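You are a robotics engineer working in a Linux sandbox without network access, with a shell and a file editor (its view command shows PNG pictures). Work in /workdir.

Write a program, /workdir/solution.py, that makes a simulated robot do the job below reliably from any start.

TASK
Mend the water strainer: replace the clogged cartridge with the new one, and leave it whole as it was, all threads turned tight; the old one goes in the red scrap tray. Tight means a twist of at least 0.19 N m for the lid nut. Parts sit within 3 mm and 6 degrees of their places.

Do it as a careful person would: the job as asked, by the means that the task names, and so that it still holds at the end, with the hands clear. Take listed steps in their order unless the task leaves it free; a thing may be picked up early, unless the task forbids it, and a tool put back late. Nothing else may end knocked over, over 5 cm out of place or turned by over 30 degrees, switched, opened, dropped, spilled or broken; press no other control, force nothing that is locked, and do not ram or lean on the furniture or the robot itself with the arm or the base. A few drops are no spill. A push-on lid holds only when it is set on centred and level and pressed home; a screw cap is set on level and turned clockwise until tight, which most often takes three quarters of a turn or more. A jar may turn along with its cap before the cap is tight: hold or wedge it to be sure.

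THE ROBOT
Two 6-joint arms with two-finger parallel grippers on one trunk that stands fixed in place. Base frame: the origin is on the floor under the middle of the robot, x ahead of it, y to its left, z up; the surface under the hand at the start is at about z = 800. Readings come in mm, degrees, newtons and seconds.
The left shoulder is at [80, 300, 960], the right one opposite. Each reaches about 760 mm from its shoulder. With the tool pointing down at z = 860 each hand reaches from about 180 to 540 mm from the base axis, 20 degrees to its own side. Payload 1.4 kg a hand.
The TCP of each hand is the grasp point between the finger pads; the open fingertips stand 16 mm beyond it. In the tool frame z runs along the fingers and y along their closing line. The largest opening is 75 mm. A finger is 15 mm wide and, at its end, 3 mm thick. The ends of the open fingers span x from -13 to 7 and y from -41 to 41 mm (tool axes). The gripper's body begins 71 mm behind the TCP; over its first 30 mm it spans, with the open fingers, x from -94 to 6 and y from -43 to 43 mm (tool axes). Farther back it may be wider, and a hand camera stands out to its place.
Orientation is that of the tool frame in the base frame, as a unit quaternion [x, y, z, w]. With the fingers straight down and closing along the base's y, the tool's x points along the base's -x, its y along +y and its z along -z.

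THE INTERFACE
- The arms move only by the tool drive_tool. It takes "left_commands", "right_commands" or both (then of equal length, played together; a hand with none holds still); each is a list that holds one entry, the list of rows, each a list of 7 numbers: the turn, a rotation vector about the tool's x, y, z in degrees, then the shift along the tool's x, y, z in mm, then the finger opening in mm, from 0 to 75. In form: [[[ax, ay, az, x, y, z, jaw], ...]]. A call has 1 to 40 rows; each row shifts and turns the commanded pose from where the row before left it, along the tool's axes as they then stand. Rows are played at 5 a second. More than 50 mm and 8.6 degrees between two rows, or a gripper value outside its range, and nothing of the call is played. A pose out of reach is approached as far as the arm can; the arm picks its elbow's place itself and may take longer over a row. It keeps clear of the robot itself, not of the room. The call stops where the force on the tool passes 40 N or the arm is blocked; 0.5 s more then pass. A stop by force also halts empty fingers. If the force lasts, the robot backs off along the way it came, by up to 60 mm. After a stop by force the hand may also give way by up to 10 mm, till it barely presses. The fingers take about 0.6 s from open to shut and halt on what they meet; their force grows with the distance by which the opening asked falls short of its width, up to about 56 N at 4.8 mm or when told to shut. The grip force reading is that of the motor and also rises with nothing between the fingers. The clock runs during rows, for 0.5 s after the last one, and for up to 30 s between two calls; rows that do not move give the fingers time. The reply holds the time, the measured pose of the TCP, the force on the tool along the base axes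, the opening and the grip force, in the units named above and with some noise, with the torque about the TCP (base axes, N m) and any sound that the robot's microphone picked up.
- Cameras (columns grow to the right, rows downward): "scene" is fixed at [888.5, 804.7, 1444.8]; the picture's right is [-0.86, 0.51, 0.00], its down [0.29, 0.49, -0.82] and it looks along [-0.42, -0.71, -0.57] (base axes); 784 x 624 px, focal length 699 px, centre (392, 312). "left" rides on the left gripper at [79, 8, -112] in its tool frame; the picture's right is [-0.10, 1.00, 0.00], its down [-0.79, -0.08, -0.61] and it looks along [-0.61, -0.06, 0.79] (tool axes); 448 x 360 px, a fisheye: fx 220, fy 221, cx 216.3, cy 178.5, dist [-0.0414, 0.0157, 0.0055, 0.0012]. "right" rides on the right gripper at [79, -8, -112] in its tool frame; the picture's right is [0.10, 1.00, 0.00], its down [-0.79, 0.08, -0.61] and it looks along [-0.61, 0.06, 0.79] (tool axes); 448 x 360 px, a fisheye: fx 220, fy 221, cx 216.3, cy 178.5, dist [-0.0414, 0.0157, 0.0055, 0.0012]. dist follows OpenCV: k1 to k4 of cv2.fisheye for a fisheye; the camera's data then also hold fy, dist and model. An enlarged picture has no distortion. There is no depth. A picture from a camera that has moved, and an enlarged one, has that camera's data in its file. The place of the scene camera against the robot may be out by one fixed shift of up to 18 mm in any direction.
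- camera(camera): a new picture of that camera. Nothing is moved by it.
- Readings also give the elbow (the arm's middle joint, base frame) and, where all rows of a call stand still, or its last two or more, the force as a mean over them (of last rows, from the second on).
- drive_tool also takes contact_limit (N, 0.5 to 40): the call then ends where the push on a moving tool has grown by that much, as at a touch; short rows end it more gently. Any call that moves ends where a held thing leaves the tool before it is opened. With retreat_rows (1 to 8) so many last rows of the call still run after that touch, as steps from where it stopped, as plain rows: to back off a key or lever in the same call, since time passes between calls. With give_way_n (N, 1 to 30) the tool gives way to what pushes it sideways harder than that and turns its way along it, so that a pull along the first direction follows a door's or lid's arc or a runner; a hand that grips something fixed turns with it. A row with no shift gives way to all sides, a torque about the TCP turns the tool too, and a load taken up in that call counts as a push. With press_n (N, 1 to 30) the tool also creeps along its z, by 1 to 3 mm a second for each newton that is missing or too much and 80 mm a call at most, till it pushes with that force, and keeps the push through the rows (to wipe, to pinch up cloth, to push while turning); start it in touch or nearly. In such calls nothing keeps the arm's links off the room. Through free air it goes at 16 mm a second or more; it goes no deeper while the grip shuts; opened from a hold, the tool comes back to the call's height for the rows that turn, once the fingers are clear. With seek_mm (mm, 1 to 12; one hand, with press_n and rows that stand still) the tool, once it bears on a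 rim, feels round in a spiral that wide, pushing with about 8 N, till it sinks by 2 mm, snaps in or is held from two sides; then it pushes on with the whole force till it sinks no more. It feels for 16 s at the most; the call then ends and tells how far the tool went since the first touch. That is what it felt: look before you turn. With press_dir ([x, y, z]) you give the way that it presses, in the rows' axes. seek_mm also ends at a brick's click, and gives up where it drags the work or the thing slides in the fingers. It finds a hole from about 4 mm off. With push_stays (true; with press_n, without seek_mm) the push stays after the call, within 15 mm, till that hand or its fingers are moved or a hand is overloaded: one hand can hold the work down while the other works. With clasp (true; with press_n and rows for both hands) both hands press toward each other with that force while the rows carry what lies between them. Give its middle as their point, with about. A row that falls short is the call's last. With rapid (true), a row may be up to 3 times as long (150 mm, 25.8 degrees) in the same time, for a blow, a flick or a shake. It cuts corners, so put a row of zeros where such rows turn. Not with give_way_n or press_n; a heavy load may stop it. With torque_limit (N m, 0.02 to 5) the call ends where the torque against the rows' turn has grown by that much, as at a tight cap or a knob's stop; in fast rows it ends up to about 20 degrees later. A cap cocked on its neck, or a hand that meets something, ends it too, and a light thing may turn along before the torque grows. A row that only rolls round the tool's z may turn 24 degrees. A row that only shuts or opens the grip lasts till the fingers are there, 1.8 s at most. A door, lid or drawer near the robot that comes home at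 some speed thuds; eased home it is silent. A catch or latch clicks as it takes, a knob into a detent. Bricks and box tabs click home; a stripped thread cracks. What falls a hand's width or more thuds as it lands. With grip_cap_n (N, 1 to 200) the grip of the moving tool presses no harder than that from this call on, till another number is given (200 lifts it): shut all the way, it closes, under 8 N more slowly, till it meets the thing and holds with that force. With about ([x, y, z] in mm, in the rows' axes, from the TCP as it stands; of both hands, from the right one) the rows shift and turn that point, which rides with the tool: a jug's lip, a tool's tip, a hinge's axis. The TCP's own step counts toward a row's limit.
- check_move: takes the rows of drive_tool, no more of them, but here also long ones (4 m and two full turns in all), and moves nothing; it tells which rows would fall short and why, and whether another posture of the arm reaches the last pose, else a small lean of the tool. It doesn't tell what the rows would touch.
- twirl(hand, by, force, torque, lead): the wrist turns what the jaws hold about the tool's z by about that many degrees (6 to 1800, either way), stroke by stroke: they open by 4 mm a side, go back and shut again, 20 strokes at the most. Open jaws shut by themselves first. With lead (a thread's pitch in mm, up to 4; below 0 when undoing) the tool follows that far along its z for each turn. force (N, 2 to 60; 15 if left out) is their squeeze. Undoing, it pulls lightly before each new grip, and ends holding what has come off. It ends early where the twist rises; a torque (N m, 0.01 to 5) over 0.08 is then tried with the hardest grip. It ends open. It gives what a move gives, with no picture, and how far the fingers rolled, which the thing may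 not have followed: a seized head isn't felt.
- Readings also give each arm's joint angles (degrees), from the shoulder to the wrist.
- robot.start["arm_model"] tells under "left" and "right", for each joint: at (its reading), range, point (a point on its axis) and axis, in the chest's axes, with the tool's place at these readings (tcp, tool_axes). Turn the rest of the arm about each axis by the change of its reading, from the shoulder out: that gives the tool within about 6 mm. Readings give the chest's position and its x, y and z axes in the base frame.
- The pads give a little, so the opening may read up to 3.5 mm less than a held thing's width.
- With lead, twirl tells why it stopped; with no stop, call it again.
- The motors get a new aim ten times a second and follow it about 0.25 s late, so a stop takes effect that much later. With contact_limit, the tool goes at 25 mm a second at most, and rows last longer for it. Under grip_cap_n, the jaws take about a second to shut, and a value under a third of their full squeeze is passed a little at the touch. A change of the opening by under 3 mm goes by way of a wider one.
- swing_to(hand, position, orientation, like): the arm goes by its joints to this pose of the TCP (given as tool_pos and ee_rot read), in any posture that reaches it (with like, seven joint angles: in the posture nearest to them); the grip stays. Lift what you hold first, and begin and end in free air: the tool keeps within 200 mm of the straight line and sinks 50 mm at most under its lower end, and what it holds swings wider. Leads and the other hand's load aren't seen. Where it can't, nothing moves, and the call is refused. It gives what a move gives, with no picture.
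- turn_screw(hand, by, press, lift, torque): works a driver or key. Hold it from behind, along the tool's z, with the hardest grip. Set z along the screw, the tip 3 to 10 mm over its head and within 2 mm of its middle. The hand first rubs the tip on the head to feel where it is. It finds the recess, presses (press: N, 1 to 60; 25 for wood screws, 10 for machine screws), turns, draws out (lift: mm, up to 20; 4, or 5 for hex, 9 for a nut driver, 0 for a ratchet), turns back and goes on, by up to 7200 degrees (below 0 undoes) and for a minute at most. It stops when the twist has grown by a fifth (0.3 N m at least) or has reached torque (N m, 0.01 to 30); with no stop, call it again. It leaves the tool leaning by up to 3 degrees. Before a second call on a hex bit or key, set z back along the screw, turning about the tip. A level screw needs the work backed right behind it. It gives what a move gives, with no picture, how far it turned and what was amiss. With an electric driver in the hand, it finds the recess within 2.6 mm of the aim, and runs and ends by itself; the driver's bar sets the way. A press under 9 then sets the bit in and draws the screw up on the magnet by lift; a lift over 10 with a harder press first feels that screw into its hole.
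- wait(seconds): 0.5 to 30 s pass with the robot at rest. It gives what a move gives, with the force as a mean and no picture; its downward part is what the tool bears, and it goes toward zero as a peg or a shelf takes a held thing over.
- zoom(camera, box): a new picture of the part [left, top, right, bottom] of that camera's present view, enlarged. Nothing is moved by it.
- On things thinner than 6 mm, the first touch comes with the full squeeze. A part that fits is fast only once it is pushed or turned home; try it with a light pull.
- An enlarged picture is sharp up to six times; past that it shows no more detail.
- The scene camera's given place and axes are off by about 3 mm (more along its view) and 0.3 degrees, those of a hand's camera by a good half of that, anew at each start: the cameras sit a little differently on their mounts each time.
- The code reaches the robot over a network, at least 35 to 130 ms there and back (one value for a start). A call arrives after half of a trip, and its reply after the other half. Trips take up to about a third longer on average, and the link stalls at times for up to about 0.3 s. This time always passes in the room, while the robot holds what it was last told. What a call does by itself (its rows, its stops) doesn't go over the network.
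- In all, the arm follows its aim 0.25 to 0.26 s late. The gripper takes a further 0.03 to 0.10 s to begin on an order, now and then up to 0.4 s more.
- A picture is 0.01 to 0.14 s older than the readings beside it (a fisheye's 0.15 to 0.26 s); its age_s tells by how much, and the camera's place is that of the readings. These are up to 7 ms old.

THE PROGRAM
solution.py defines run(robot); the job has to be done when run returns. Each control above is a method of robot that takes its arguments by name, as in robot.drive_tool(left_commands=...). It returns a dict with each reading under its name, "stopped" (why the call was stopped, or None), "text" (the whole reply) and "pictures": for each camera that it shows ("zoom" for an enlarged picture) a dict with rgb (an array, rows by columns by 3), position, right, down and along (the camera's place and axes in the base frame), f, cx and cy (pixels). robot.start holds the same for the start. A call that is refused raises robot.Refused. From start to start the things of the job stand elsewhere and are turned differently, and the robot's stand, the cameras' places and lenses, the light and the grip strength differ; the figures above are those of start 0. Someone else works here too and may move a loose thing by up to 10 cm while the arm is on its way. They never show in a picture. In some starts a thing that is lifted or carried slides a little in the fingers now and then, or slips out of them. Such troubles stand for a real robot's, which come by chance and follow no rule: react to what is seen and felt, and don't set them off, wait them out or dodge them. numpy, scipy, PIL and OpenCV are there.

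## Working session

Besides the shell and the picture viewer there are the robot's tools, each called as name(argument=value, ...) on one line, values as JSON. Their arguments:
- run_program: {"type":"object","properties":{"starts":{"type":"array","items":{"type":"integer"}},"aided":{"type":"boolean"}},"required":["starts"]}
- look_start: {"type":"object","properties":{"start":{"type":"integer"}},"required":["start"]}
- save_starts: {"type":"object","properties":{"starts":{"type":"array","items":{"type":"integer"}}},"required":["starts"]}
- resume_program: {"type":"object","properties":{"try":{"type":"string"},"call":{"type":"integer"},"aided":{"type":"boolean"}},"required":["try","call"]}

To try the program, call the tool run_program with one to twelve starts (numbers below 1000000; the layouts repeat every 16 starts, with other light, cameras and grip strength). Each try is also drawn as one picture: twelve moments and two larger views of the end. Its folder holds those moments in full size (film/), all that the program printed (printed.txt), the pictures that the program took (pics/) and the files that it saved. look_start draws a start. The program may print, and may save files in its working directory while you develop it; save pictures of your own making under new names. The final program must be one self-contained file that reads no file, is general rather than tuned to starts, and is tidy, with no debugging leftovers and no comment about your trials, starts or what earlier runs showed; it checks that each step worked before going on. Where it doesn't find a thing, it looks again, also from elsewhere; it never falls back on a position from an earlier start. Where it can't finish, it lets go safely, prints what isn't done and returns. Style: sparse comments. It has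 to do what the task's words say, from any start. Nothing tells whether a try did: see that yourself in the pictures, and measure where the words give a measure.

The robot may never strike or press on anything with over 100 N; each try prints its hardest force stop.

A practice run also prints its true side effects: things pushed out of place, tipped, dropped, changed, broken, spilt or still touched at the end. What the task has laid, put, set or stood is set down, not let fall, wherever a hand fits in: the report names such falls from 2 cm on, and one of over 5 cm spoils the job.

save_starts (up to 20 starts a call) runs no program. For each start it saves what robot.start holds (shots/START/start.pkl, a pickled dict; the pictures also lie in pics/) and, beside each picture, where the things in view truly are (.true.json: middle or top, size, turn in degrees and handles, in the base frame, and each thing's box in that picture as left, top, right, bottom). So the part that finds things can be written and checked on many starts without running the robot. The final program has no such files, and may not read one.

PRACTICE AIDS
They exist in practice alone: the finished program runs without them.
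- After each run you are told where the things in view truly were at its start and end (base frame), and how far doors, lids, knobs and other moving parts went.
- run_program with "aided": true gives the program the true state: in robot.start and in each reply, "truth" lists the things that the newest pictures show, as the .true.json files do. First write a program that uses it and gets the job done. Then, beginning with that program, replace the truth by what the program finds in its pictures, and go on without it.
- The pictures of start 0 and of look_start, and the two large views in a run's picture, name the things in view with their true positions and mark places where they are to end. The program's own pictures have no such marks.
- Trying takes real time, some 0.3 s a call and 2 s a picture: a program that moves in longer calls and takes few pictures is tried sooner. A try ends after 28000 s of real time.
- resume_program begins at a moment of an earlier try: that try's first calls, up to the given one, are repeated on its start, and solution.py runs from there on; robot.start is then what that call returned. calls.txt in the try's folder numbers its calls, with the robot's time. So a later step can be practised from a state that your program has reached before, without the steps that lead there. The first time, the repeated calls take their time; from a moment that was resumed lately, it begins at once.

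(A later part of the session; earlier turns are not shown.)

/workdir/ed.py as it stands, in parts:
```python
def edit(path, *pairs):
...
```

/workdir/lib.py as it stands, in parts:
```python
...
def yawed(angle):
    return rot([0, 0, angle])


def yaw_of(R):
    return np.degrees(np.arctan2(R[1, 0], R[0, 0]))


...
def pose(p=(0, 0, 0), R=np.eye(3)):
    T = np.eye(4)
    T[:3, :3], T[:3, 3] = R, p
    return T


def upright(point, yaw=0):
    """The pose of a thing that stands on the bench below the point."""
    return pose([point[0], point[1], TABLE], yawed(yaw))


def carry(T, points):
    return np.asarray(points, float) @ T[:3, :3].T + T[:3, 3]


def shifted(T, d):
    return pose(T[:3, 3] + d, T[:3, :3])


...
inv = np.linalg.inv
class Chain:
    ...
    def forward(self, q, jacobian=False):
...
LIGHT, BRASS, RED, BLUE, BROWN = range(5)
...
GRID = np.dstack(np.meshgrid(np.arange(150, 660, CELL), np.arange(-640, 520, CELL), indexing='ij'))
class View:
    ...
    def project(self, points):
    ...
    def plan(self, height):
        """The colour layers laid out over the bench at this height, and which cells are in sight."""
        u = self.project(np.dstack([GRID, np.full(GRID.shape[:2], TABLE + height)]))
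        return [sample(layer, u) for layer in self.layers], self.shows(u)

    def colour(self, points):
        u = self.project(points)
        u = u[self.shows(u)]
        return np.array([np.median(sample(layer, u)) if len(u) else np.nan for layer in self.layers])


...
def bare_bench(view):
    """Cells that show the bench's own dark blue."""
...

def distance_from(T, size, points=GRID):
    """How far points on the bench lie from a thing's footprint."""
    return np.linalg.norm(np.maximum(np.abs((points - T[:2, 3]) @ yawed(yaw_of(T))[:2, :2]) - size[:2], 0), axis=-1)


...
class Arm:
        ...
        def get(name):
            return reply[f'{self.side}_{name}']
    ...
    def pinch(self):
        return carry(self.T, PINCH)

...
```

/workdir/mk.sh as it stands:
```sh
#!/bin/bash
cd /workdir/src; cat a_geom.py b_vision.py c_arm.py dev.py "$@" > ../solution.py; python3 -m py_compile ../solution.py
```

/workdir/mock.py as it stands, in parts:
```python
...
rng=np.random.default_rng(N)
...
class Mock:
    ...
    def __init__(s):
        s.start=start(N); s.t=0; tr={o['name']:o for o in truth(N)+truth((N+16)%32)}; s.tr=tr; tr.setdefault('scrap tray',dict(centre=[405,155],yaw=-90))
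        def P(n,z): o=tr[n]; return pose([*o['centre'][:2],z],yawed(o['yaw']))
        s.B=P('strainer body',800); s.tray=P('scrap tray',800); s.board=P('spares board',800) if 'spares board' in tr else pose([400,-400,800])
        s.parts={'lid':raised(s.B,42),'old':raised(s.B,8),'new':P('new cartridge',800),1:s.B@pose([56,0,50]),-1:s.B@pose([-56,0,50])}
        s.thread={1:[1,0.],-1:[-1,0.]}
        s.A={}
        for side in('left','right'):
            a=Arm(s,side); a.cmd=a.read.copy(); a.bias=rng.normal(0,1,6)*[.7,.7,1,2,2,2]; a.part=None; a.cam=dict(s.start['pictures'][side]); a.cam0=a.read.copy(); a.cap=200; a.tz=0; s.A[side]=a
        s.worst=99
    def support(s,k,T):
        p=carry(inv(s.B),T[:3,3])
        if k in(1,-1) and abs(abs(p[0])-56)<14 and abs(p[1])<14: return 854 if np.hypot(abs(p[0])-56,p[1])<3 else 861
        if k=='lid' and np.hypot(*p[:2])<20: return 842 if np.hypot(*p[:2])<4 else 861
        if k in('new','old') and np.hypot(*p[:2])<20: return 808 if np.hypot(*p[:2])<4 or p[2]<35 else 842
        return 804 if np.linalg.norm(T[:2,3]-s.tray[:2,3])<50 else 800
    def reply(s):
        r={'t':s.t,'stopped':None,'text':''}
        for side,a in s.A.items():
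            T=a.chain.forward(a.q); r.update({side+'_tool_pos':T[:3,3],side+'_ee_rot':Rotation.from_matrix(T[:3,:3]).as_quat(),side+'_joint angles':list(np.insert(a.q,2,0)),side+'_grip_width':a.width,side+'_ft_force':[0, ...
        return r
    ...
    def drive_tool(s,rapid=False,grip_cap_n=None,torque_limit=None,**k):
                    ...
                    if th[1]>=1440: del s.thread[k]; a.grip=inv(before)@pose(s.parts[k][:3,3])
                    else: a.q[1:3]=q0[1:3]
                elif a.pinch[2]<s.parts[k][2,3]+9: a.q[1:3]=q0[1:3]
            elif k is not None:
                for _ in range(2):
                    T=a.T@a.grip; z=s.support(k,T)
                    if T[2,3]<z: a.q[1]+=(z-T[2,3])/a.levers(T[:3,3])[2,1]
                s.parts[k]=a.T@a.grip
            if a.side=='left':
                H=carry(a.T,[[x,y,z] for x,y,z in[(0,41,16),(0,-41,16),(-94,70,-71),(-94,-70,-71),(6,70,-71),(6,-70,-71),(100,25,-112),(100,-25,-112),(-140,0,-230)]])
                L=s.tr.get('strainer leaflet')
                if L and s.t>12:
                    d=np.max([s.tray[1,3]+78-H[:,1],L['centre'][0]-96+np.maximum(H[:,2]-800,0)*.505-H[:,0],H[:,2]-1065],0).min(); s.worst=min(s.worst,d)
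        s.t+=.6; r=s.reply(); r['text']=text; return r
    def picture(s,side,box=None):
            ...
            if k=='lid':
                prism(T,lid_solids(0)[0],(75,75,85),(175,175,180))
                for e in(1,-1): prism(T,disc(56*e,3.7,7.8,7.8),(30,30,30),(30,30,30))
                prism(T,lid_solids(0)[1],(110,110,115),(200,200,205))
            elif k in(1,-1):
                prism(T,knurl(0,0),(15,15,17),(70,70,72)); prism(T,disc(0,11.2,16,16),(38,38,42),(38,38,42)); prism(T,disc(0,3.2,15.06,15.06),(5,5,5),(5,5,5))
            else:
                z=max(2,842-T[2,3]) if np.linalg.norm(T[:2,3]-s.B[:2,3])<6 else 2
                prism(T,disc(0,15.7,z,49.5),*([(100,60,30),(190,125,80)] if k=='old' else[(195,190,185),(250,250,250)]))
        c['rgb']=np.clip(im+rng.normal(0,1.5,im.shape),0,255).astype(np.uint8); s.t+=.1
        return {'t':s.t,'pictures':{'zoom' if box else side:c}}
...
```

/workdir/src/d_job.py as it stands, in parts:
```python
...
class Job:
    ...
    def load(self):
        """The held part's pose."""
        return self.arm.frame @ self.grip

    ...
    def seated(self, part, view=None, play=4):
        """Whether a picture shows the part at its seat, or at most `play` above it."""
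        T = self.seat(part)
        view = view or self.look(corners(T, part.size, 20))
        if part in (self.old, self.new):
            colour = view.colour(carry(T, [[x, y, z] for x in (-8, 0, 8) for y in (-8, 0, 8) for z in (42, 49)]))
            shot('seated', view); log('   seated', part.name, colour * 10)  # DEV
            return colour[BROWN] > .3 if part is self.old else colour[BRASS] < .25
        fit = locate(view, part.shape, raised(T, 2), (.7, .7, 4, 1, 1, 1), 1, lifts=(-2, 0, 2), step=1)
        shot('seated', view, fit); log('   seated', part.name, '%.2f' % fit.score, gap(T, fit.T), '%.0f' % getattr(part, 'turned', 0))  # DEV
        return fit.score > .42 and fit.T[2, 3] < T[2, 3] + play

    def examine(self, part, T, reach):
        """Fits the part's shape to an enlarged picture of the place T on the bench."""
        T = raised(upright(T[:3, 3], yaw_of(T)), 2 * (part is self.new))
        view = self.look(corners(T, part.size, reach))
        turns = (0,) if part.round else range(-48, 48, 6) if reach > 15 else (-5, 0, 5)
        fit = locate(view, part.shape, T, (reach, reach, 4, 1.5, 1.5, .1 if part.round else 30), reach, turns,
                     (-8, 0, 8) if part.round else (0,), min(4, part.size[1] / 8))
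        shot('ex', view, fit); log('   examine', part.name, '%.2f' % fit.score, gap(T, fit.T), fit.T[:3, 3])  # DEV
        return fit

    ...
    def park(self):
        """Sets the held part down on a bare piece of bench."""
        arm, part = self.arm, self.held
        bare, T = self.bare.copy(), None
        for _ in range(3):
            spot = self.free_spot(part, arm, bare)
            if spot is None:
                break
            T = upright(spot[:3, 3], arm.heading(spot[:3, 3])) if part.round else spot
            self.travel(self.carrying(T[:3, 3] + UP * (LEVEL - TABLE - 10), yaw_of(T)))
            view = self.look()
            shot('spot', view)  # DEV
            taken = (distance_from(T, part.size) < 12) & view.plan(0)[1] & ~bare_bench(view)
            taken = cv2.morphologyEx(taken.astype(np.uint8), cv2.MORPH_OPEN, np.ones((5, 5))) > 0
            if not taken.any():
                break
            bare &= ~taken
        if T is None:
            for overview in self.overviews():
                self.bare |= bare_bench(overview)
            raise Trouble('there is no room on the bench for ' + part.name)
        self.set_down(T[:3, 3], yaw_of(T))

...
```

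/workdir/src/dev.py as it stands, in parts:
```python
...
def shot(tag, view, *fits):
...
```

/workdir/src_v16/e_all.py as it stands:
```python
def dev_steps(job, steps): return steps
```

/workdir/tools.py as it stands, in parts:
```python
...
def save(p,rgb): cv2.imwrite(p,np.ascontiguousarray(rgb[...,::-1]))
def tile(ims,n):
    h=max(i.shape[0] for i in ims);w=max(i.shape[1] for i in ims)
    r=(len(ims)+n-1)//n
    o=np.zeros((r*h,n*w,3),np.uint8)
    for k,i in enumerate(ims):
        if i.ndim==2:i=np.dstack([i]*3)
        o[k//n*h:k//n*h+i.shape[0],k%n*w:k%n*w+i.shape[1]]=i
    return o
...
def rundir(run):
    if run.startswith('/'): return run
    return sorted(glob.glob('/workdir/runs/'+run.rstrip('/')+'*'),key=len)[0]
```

View /workdir/v/a.png

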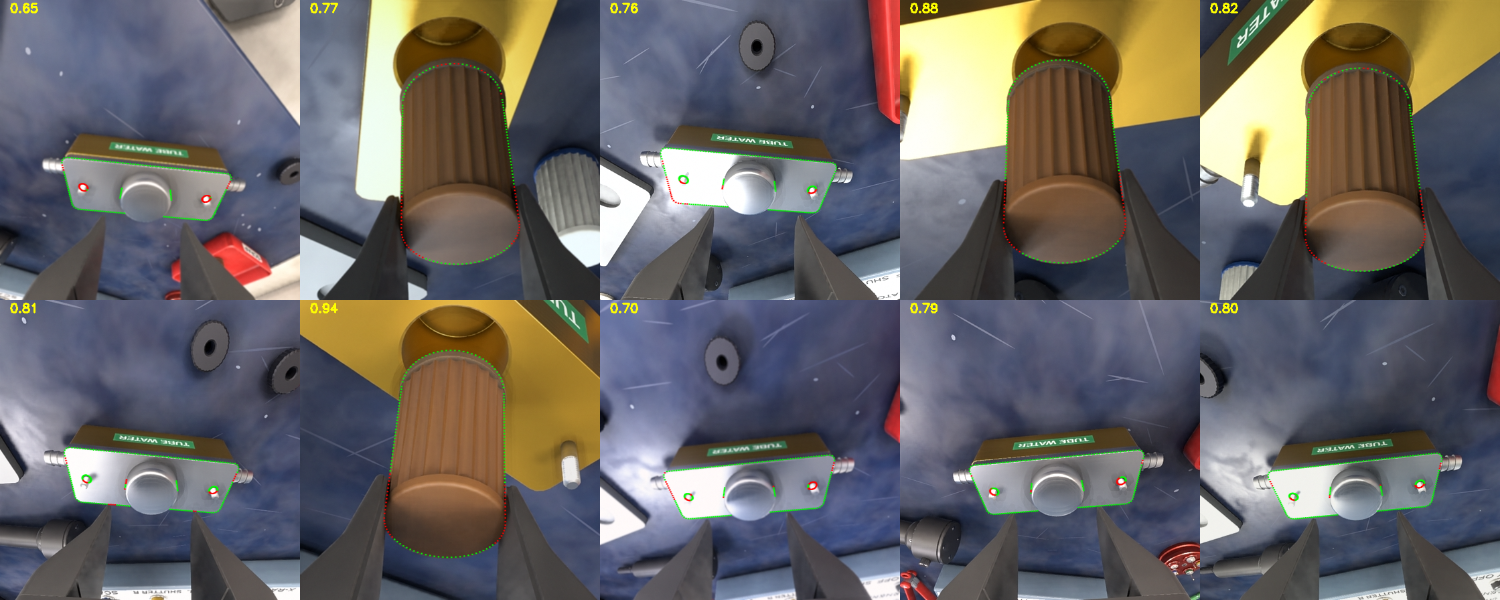

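```bash
cd /workdir && python3 - <<'E'
from ed import edit
edit('d_job.py',"return fit.score > .42 and fit.T[2, 3] < T[2, 3] + play","return fit.score > .42 and -5 < fit.T[2, 3] - T[2, 3] < play")
s=open('mock.py').read()
s=s.replace("""            if a.side=='left':
                H=""","""            if a.part is not None and a.part not in s.thread and s.slips.get(a.part,0)>0 and rng.random()<.06:
                k=a.part; T=s.parts[k]; p=carry(inv(s.B),T[:3,3])
                if T[2,3]>830 and (abs(p[0])>150 or abs(p[1])>70) and (k=='old' or np.linalg.norm(T[:2,3]-s.tray[:2,3])>110):
                    s.slips[k]-=1; s.parts[k]=pose([*(T[:2,3]+rng.normal(0,10,2)),s.support(k,T)],yawed(yaw_of(T)+rng.normal(0,15))); a.part=None; a.width=0; print('SLIP',k,S.CALLS[0])
                    a.cmd=a.chain.forward(a.q); r=s.reply(); r['stopped']='left the tool'; return r
            for k,T in s.parts.items():
                if s.moves.get(k,0)>0 and a.part is None and T[2,3]<803 and np.linalg.norm(T[:2,3]-a.pinch[:2])<120 and rng.random()<.02:
                    S2=shifted(T,[*rng.uniform(-70,70,2),0]); p=carry(inv(s.B),S2[:3,3]); m=60*(k=='lid')
                    if S2[0,3]>250+m and(abs(p[0])>120+m or abs(p[1])>50+m) and np.linalg.norm(S2[:2,3]-s.tray[:2,3])>100+m and all(np.linalg.norm(S2[:2,3]-O[:2,3])>40+60*('lid' in(k,j)) for j,O in s.parts.items() if j!=k):
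                        s.moves[k]-=1; s.parts[k]=S2; print('MOVE',k,S.CALLS[0])
            if a.side=='left':
                H=""")
s=s.replace("        s.worst=99\n","        s.worst=99; n=int(os.environ.get('SLIP',0)); s.slips={k:n for k in s.parts}; s.moves=dict(s.slips)\n")
s=s.replace("[(100,60,30),(190,125,80)]","[(100,58,30),(190,125,80)]")
open('mock.py','w').write(s)
E
./mk.sh d_job.py e_all.py; cat > t20.py <<'E'
from tools import *
from lib import *
import re
ims=[]
for s in (1,2,3,4,5,6,8,9,10,11,12,13):
    run='016_start%d'%s
    log=[l for l in open(rundir(run)+'/out.txt').read().split('\n') if '] spot ' in l]
    out=[]
    for v in load(run,'*spot'):
        c=int(v.name.split('_')[0]); l=[l for l in log if int(l[1:].split('|')[0])<c][-1]
        m=re.search(r'\[\s*(\S+)\s+(\S+?)\s*\] (\S+)',l[12:]); T=upright([float(m.group(1)),float(m.group(2))],float(m.group(3))); size=(70,26) if 'lid' in l else (13,13)
        v.mask=cv2.dilate(v.mask,np.ones((11,11)))
        taken=(distance_from(T,size)<12)&v.plan(0)[1]&~bare_bench(v); n=taken.sum()
        taken=cv2.morphologyEx(taken.astype(np.uint8),cv2.MORPH_OPEN,np.ones((5,5)))>0
        out.append('%s %d/%d'%('lid' if 'lid' in l else 'nut',taken.sum(),n))
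        if taken.any():
            im=v.rgb.copy()
            for u in v.project(np.c_[GRID[taken],np.full(taken.sum(),800)]): im[int(u[1]),int(u[0])]=(255,0,0)
            ims.append(im)
    print(s,out)
save('v/a.png',tile(ims,4))
E
python3 t20.py; (python3 mock.py 12 > /tmp/m12.txt 2>&1 & SLIP=1 python3 mock.py 9 > /tmp/m9.txt 2>&1; wait); cat /tmp/m12.txt /tmp/m9.txt; grep -h "TROUBLE\|LOST\|FOUND" /tmp/mock/{12,9}/out.txt | cut -c1-200
```

```text
1 ['nut 0/0', 'nut 0/0', 'lid 0/0']
2 ['nut 0/0', 'nut 0/0', 'lid 0/0']
3 ['nut 0/0', 'nut 0/0', 'lid 0/0']
4 ['nut 0/0', 'nut 0/0', 'lid 0/0']
5 ['nut 0/0', 'nut 0/0', 'lid 0/0']
6 ['nut 0/0', 'nut 0/0', 'lid 0/87', 'lid 168/193']
8 ['nut 0/0', 'nut 0/0', 'lid 0/0']
9 ['nut 0/0', 'nut 0/0', 'lid 0/0']
10 ['nut 0/34', 'nut 0/0', 'lid 30/62']
11 ['nut 0/0', 'nut 0/0', 'lid 0/11']
12 ['nut 0/0', 'nut 0/27', 'lid 228/346', 'lid 0/98', 'lid 0/172']
13 ['nut 80/86', 'nut 0/8', 'nut 0/2', 'lid 170/230']
The strainer is mended.
12 t 675 calls 428 leaflet 99 {-1: [np.float64(-1.0), np.float64(-28.40738660857255)], 1: [np.float64(1.0), np.float64(-28.565179621442354)]} {'lid': [0.0, -0.0, 42.0], 'old': [14.0, -1.0, 4.0], 'new': [0.0, -0.0, 8.0], 1: [56.0, -0.0, 50.0], -1: [-56.0, 0.0, 50.0]} troubles 0
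MOVE 1 110
SLIP -1 131
SLIP lid 147
SLIP old 171
MOVE new 184
MOVE -1 234
The strainer is mended.
9 t 700 calls 495 leaflet 17 {-1: [np.float64(-1.0), np.float64(-28.43150795345838)], 1: [np.float64(1.0), np.float64(-28.51050277069939)]} {'lid': [0.0, 0.0, 42.0], 'old': [171.0, -56.0, 8.0], 'new': [0.0, 0.0, 8.0], 1: [56.0, 0.0, 50.0], -1: [-56.0, 0.0, 50.0]} troubles 4
[132|239] TROUBLE Trouble('a move was stopped') play:616 < drive:629 < move:641 < travel:927 < park:1274 < take_off_nut:1474 < <lambda>:872
[132|239] LOST a nut [ 427.8 -238.5  876.8] 
[148|252] TROUBLE Trouble('a move was stopped') play:616 < drive:629 < move:641 < travel:927 < park:1274 < take_off_lid:1481
[148|252] LOST the lid [ 374.9 -124.4  891.5] 
[172|276] TROUBLE Trouble('a move was stopped') play:616 < drive:629 < move:641 < travel:927 < scrap_old:1508
[172|276] LOST the old cartridge [430.4 169.5 876. ] 
[180|278] FOUND the tray [407.5 188.8 800.1] 0 
[191|288] FOUND the new cartridge [472.4 177.6 800.2] 0 
[220|324] TROUBLE Trouble('the new cartridge is not in its place') fit_new:1522
[233|330] FOUND the new cartridge [505.4 -85.3 807.9] 0 
[307|410] FOUND a nut [ 401.3 -261.1  800.4] 0 
[399|553] FOUND a nut [258.4 -61.1 798.2] 0 
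```

View /workdir/v/a.png

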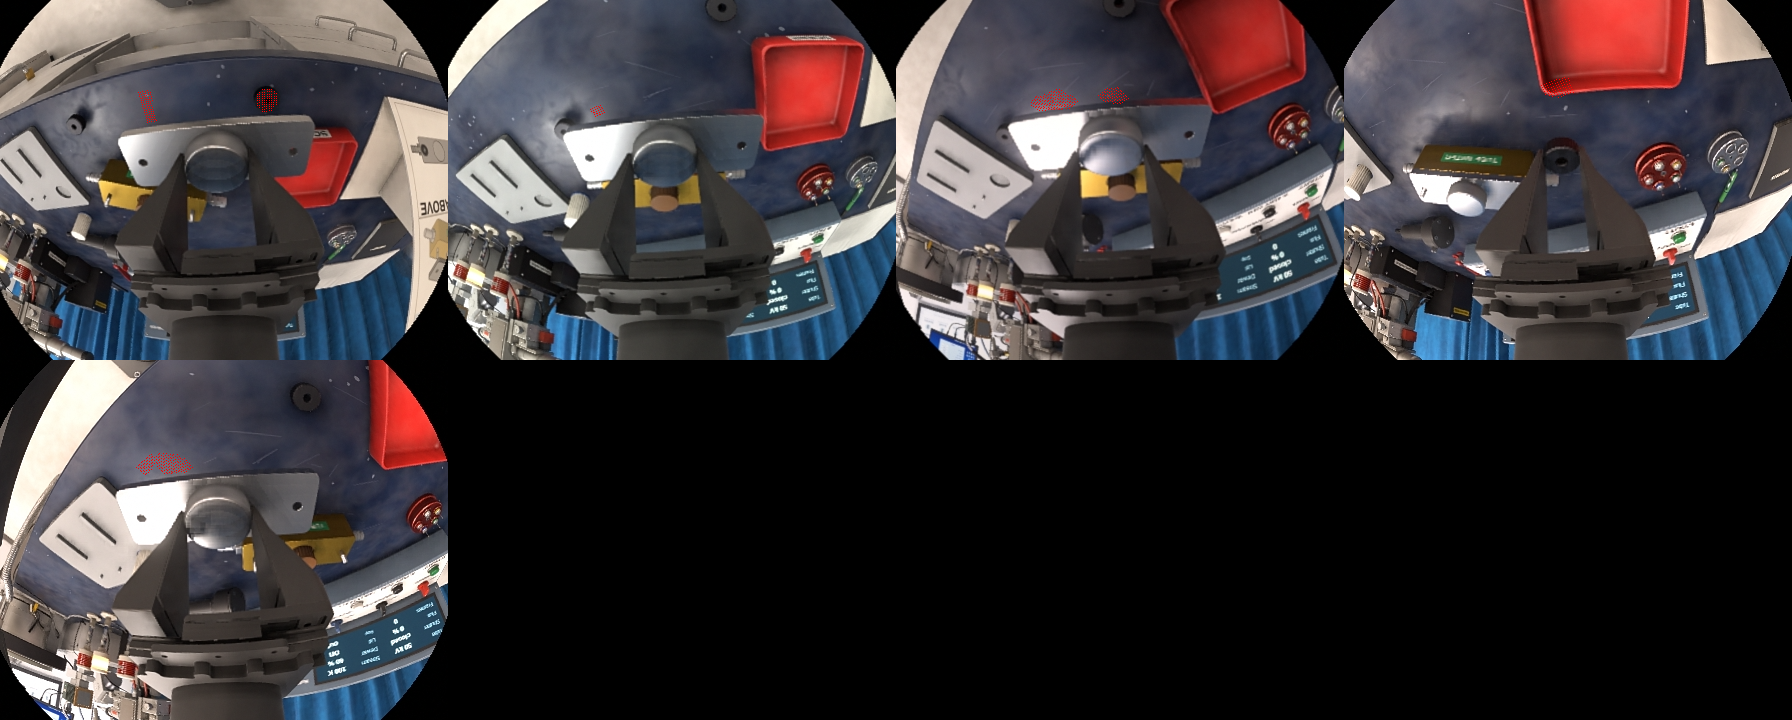

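```bash
cd /workdir && python3 - <<'E'
from ed import edit
edit('b_vision.py',"def distance_from(",'''def in_the_way(view, cells):
    """Those of the cells that show a thing, which has sharp edges, rather than the bench or its sheen."""
    layers, shown = view.plan(0)
    square = np.ones((5, 5))
    light, blue = (cv2.morphologyEx(cv2.medianBlur(layers[k], 3), cv2.MORPH_GRADIENT, square[:3, :3]) for k in (LIGHT, BLUE))
    edged = cv2.dilate(np.uint8(cells & shown & ((light > .45) | (blue > .25))), square)
    return cv2.morphologyEx(edged & (cells & shown & ~bare_bench(view)), cv2.MORPH_OPEN, square[:4, :4]) > 0


def distance_from(''')
edit('d_job.py',("            taken = (distance_from(T, part.size) < 12)","            if not taken.any()"),"            taken = in_the_way(view, distance_from(T, part.size) < 12)\n",
"""        shot('ex', view, fit);""","""        if part is self.new and view.colour(carry(fit.T, [[0, 0, z] for z in range(30, 51, 4)]))[BROWN] > .2:
            fit.score = 0
        shot('ex', view, fit);""")
s=open('t20.py').read()
s=s.replace("taken=cv2.morphologyEx(taken.astype(np.uint8),cv2.MORPH_OPEN,np.ones((5,5)))>0","taken=in_the_way(v,distance_from(T,size)<12)")
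open('t20.py','w').write(s)
E
cat src/a_geom.py src/b_vision.py src/c_arm.py > lib.py; python3 t20.py | grep -v "nut 0/0', 'nut 0/0', 'lid 0/0"; ./mk.sh d_job.py e_all.py; (SLIP=1 python3 mock.py 13 > /tmp/m13.txt 2>&1 & SLIP=2 python3 mock.py 9 > /tmp/m9.txt 2>&1; wait); cat /tmp/m13.txt /tmp/m9.txt; grep -h "TROUBLE\|LOST\|FOUND" /tmp/mock/{13,9}/out.txt | cut -c1-160
```

```text
6 ['nut 0/0', 'nut 0/0', 'lid 0/87', 'lid 52/193']
10 ['nut 0/34', 'nut 0/0', 'lid 0/62']
11 ['nut 0/0', 'nut 0/0', 'lid 0/11']
12 ['nut 0/0', 'nut 23/27', 'lid 0/346', 'lid 0/98', 'lid 0/172']
13 ['nut 84/86', 'nut 0/8', 'nut 0/2', 'lid 0/230']
MOVE new 5
MOVE 1 84
SLIP old 178
The strainer is mended.
13 t 650 calls 421 leaflet 99 {-1: [np.float64(-1.0), np.float64(-28.431096462609105)], 1: [np.float64(1.0), np.float64(-28.424035024960517)]} {'lid': [0.0, 0.0, 42.0], 'old': [7.0, -8.0, 4.0], 'new': [0.0, 0.0, 8.0], 1: [56.0, 0.0, 50.0], -1: [-56.0, 0.0, 50.0]} troubles 1
MOVE 1 110
SLIP -1 131
SLIP lid 147
SLIP old 171
MOVE new 184
MOVE new 201
SLIP lid 260
MOVE lid 268
MOVE -1 313
SLIP -1 328
SLIP 1 422
MOVE 1 427
The strainer is mended.
9 t 704 calls 515 leaflet 25 {-1: [np.float64(-1.0), np.float64(-28.45241258375276)], 1: [np.float64(1.0), np.float64(-28.41789613424885)]} {'lid': [0.0, 0.0, 42.0], 'old': [17.0, 37.0, 4.0], 'new': [0.0, 0.0, 8.0], 1: [56.0, 0.0, 50.0], -1: [-56.0, 0.0, 50.0]} troubles 7
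[179|301] TROUBLE Trouble('a move was stopped') play:625 < drive:638 < move:650 < set_down:1241 < scrap_old:1520
[179|301] LOST the old cartridge [374.1 249.4 849.2] 
[327|503] FOUND a nut [374.7 -52.9 800. ] 0 
[132|239] TROUBLE Trouble('a move was stopped') play:625 < drive:638 < move:650 < travel:936 < park:1285 < take_off_nut:1484 < <lambda>:881
[132|239] LOST a nut [ 427.8 -238.5  876.8] 
[148|252] TROUBLE Trouble('a move was stopped') play:625 < drive:638 < move:650 < travel:936 < park:1285 < take_off_lid:1491
[148|252] LOST the lid [ 374.9 -124.4  891.5] 
[172|276] TROUBLE Trouble('a move was stopped') play:625 < drive:638 < move:650 < travel:936 < scrap_old:1518
[172|276] LOST the old cartridge [430.4 169.5 876. ] 
[180|278] FOUND the tray [407.5 188.8 800.1] 0 
[195|292] FOUND the new cartridge [525.4 -96.  808. ] 0 
[203|301] TROUBLE Trouble('the new cartridge is not where it was') look:1184 < settle_on:1145 < fetch:1202 < fit_new:1529
[212|306] FOUND the new cartridge [511.9 -61.8 801.2] -0 
[261|354] TROUBLE Trouble('a move was stopped') play:625 < drive:638 < move:650 < rise:925 < fetch:1205 < fit_lid:1538
[261|354] LOST the lid [ 383.1 -136.3  845.6] 
[272|360] FOUND the lid [ 330.8 -181.9  800.6] -25 
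[318|408] FOUND a nut [ 495.8 -178.8  800.5] -0 
[329|420] TROUBLE Trouble('a move was stopped') play:625 < drive:638 < move:650 < travel:936 < hover:1028 < insert:1309 < screw_on:1422 < <lambda>:886
[329|420] LOST a nut [ 444.9 -114.   878.2] 
[415|555] FOUND a nut [265.6 -68.9 798.3] -0 
[423|563] TROUBLE Trouble('a move was stopped') play:625 < drive:638 < move:650 < rise:925 < fetch:1205 < screw_on:1420 < <lambda>:887
[423|563] LOST a nut [265.5 -68.8 878.6] 
[431|566] FOUND a nut [ 326.7 -117.6  801.3] 0 
```

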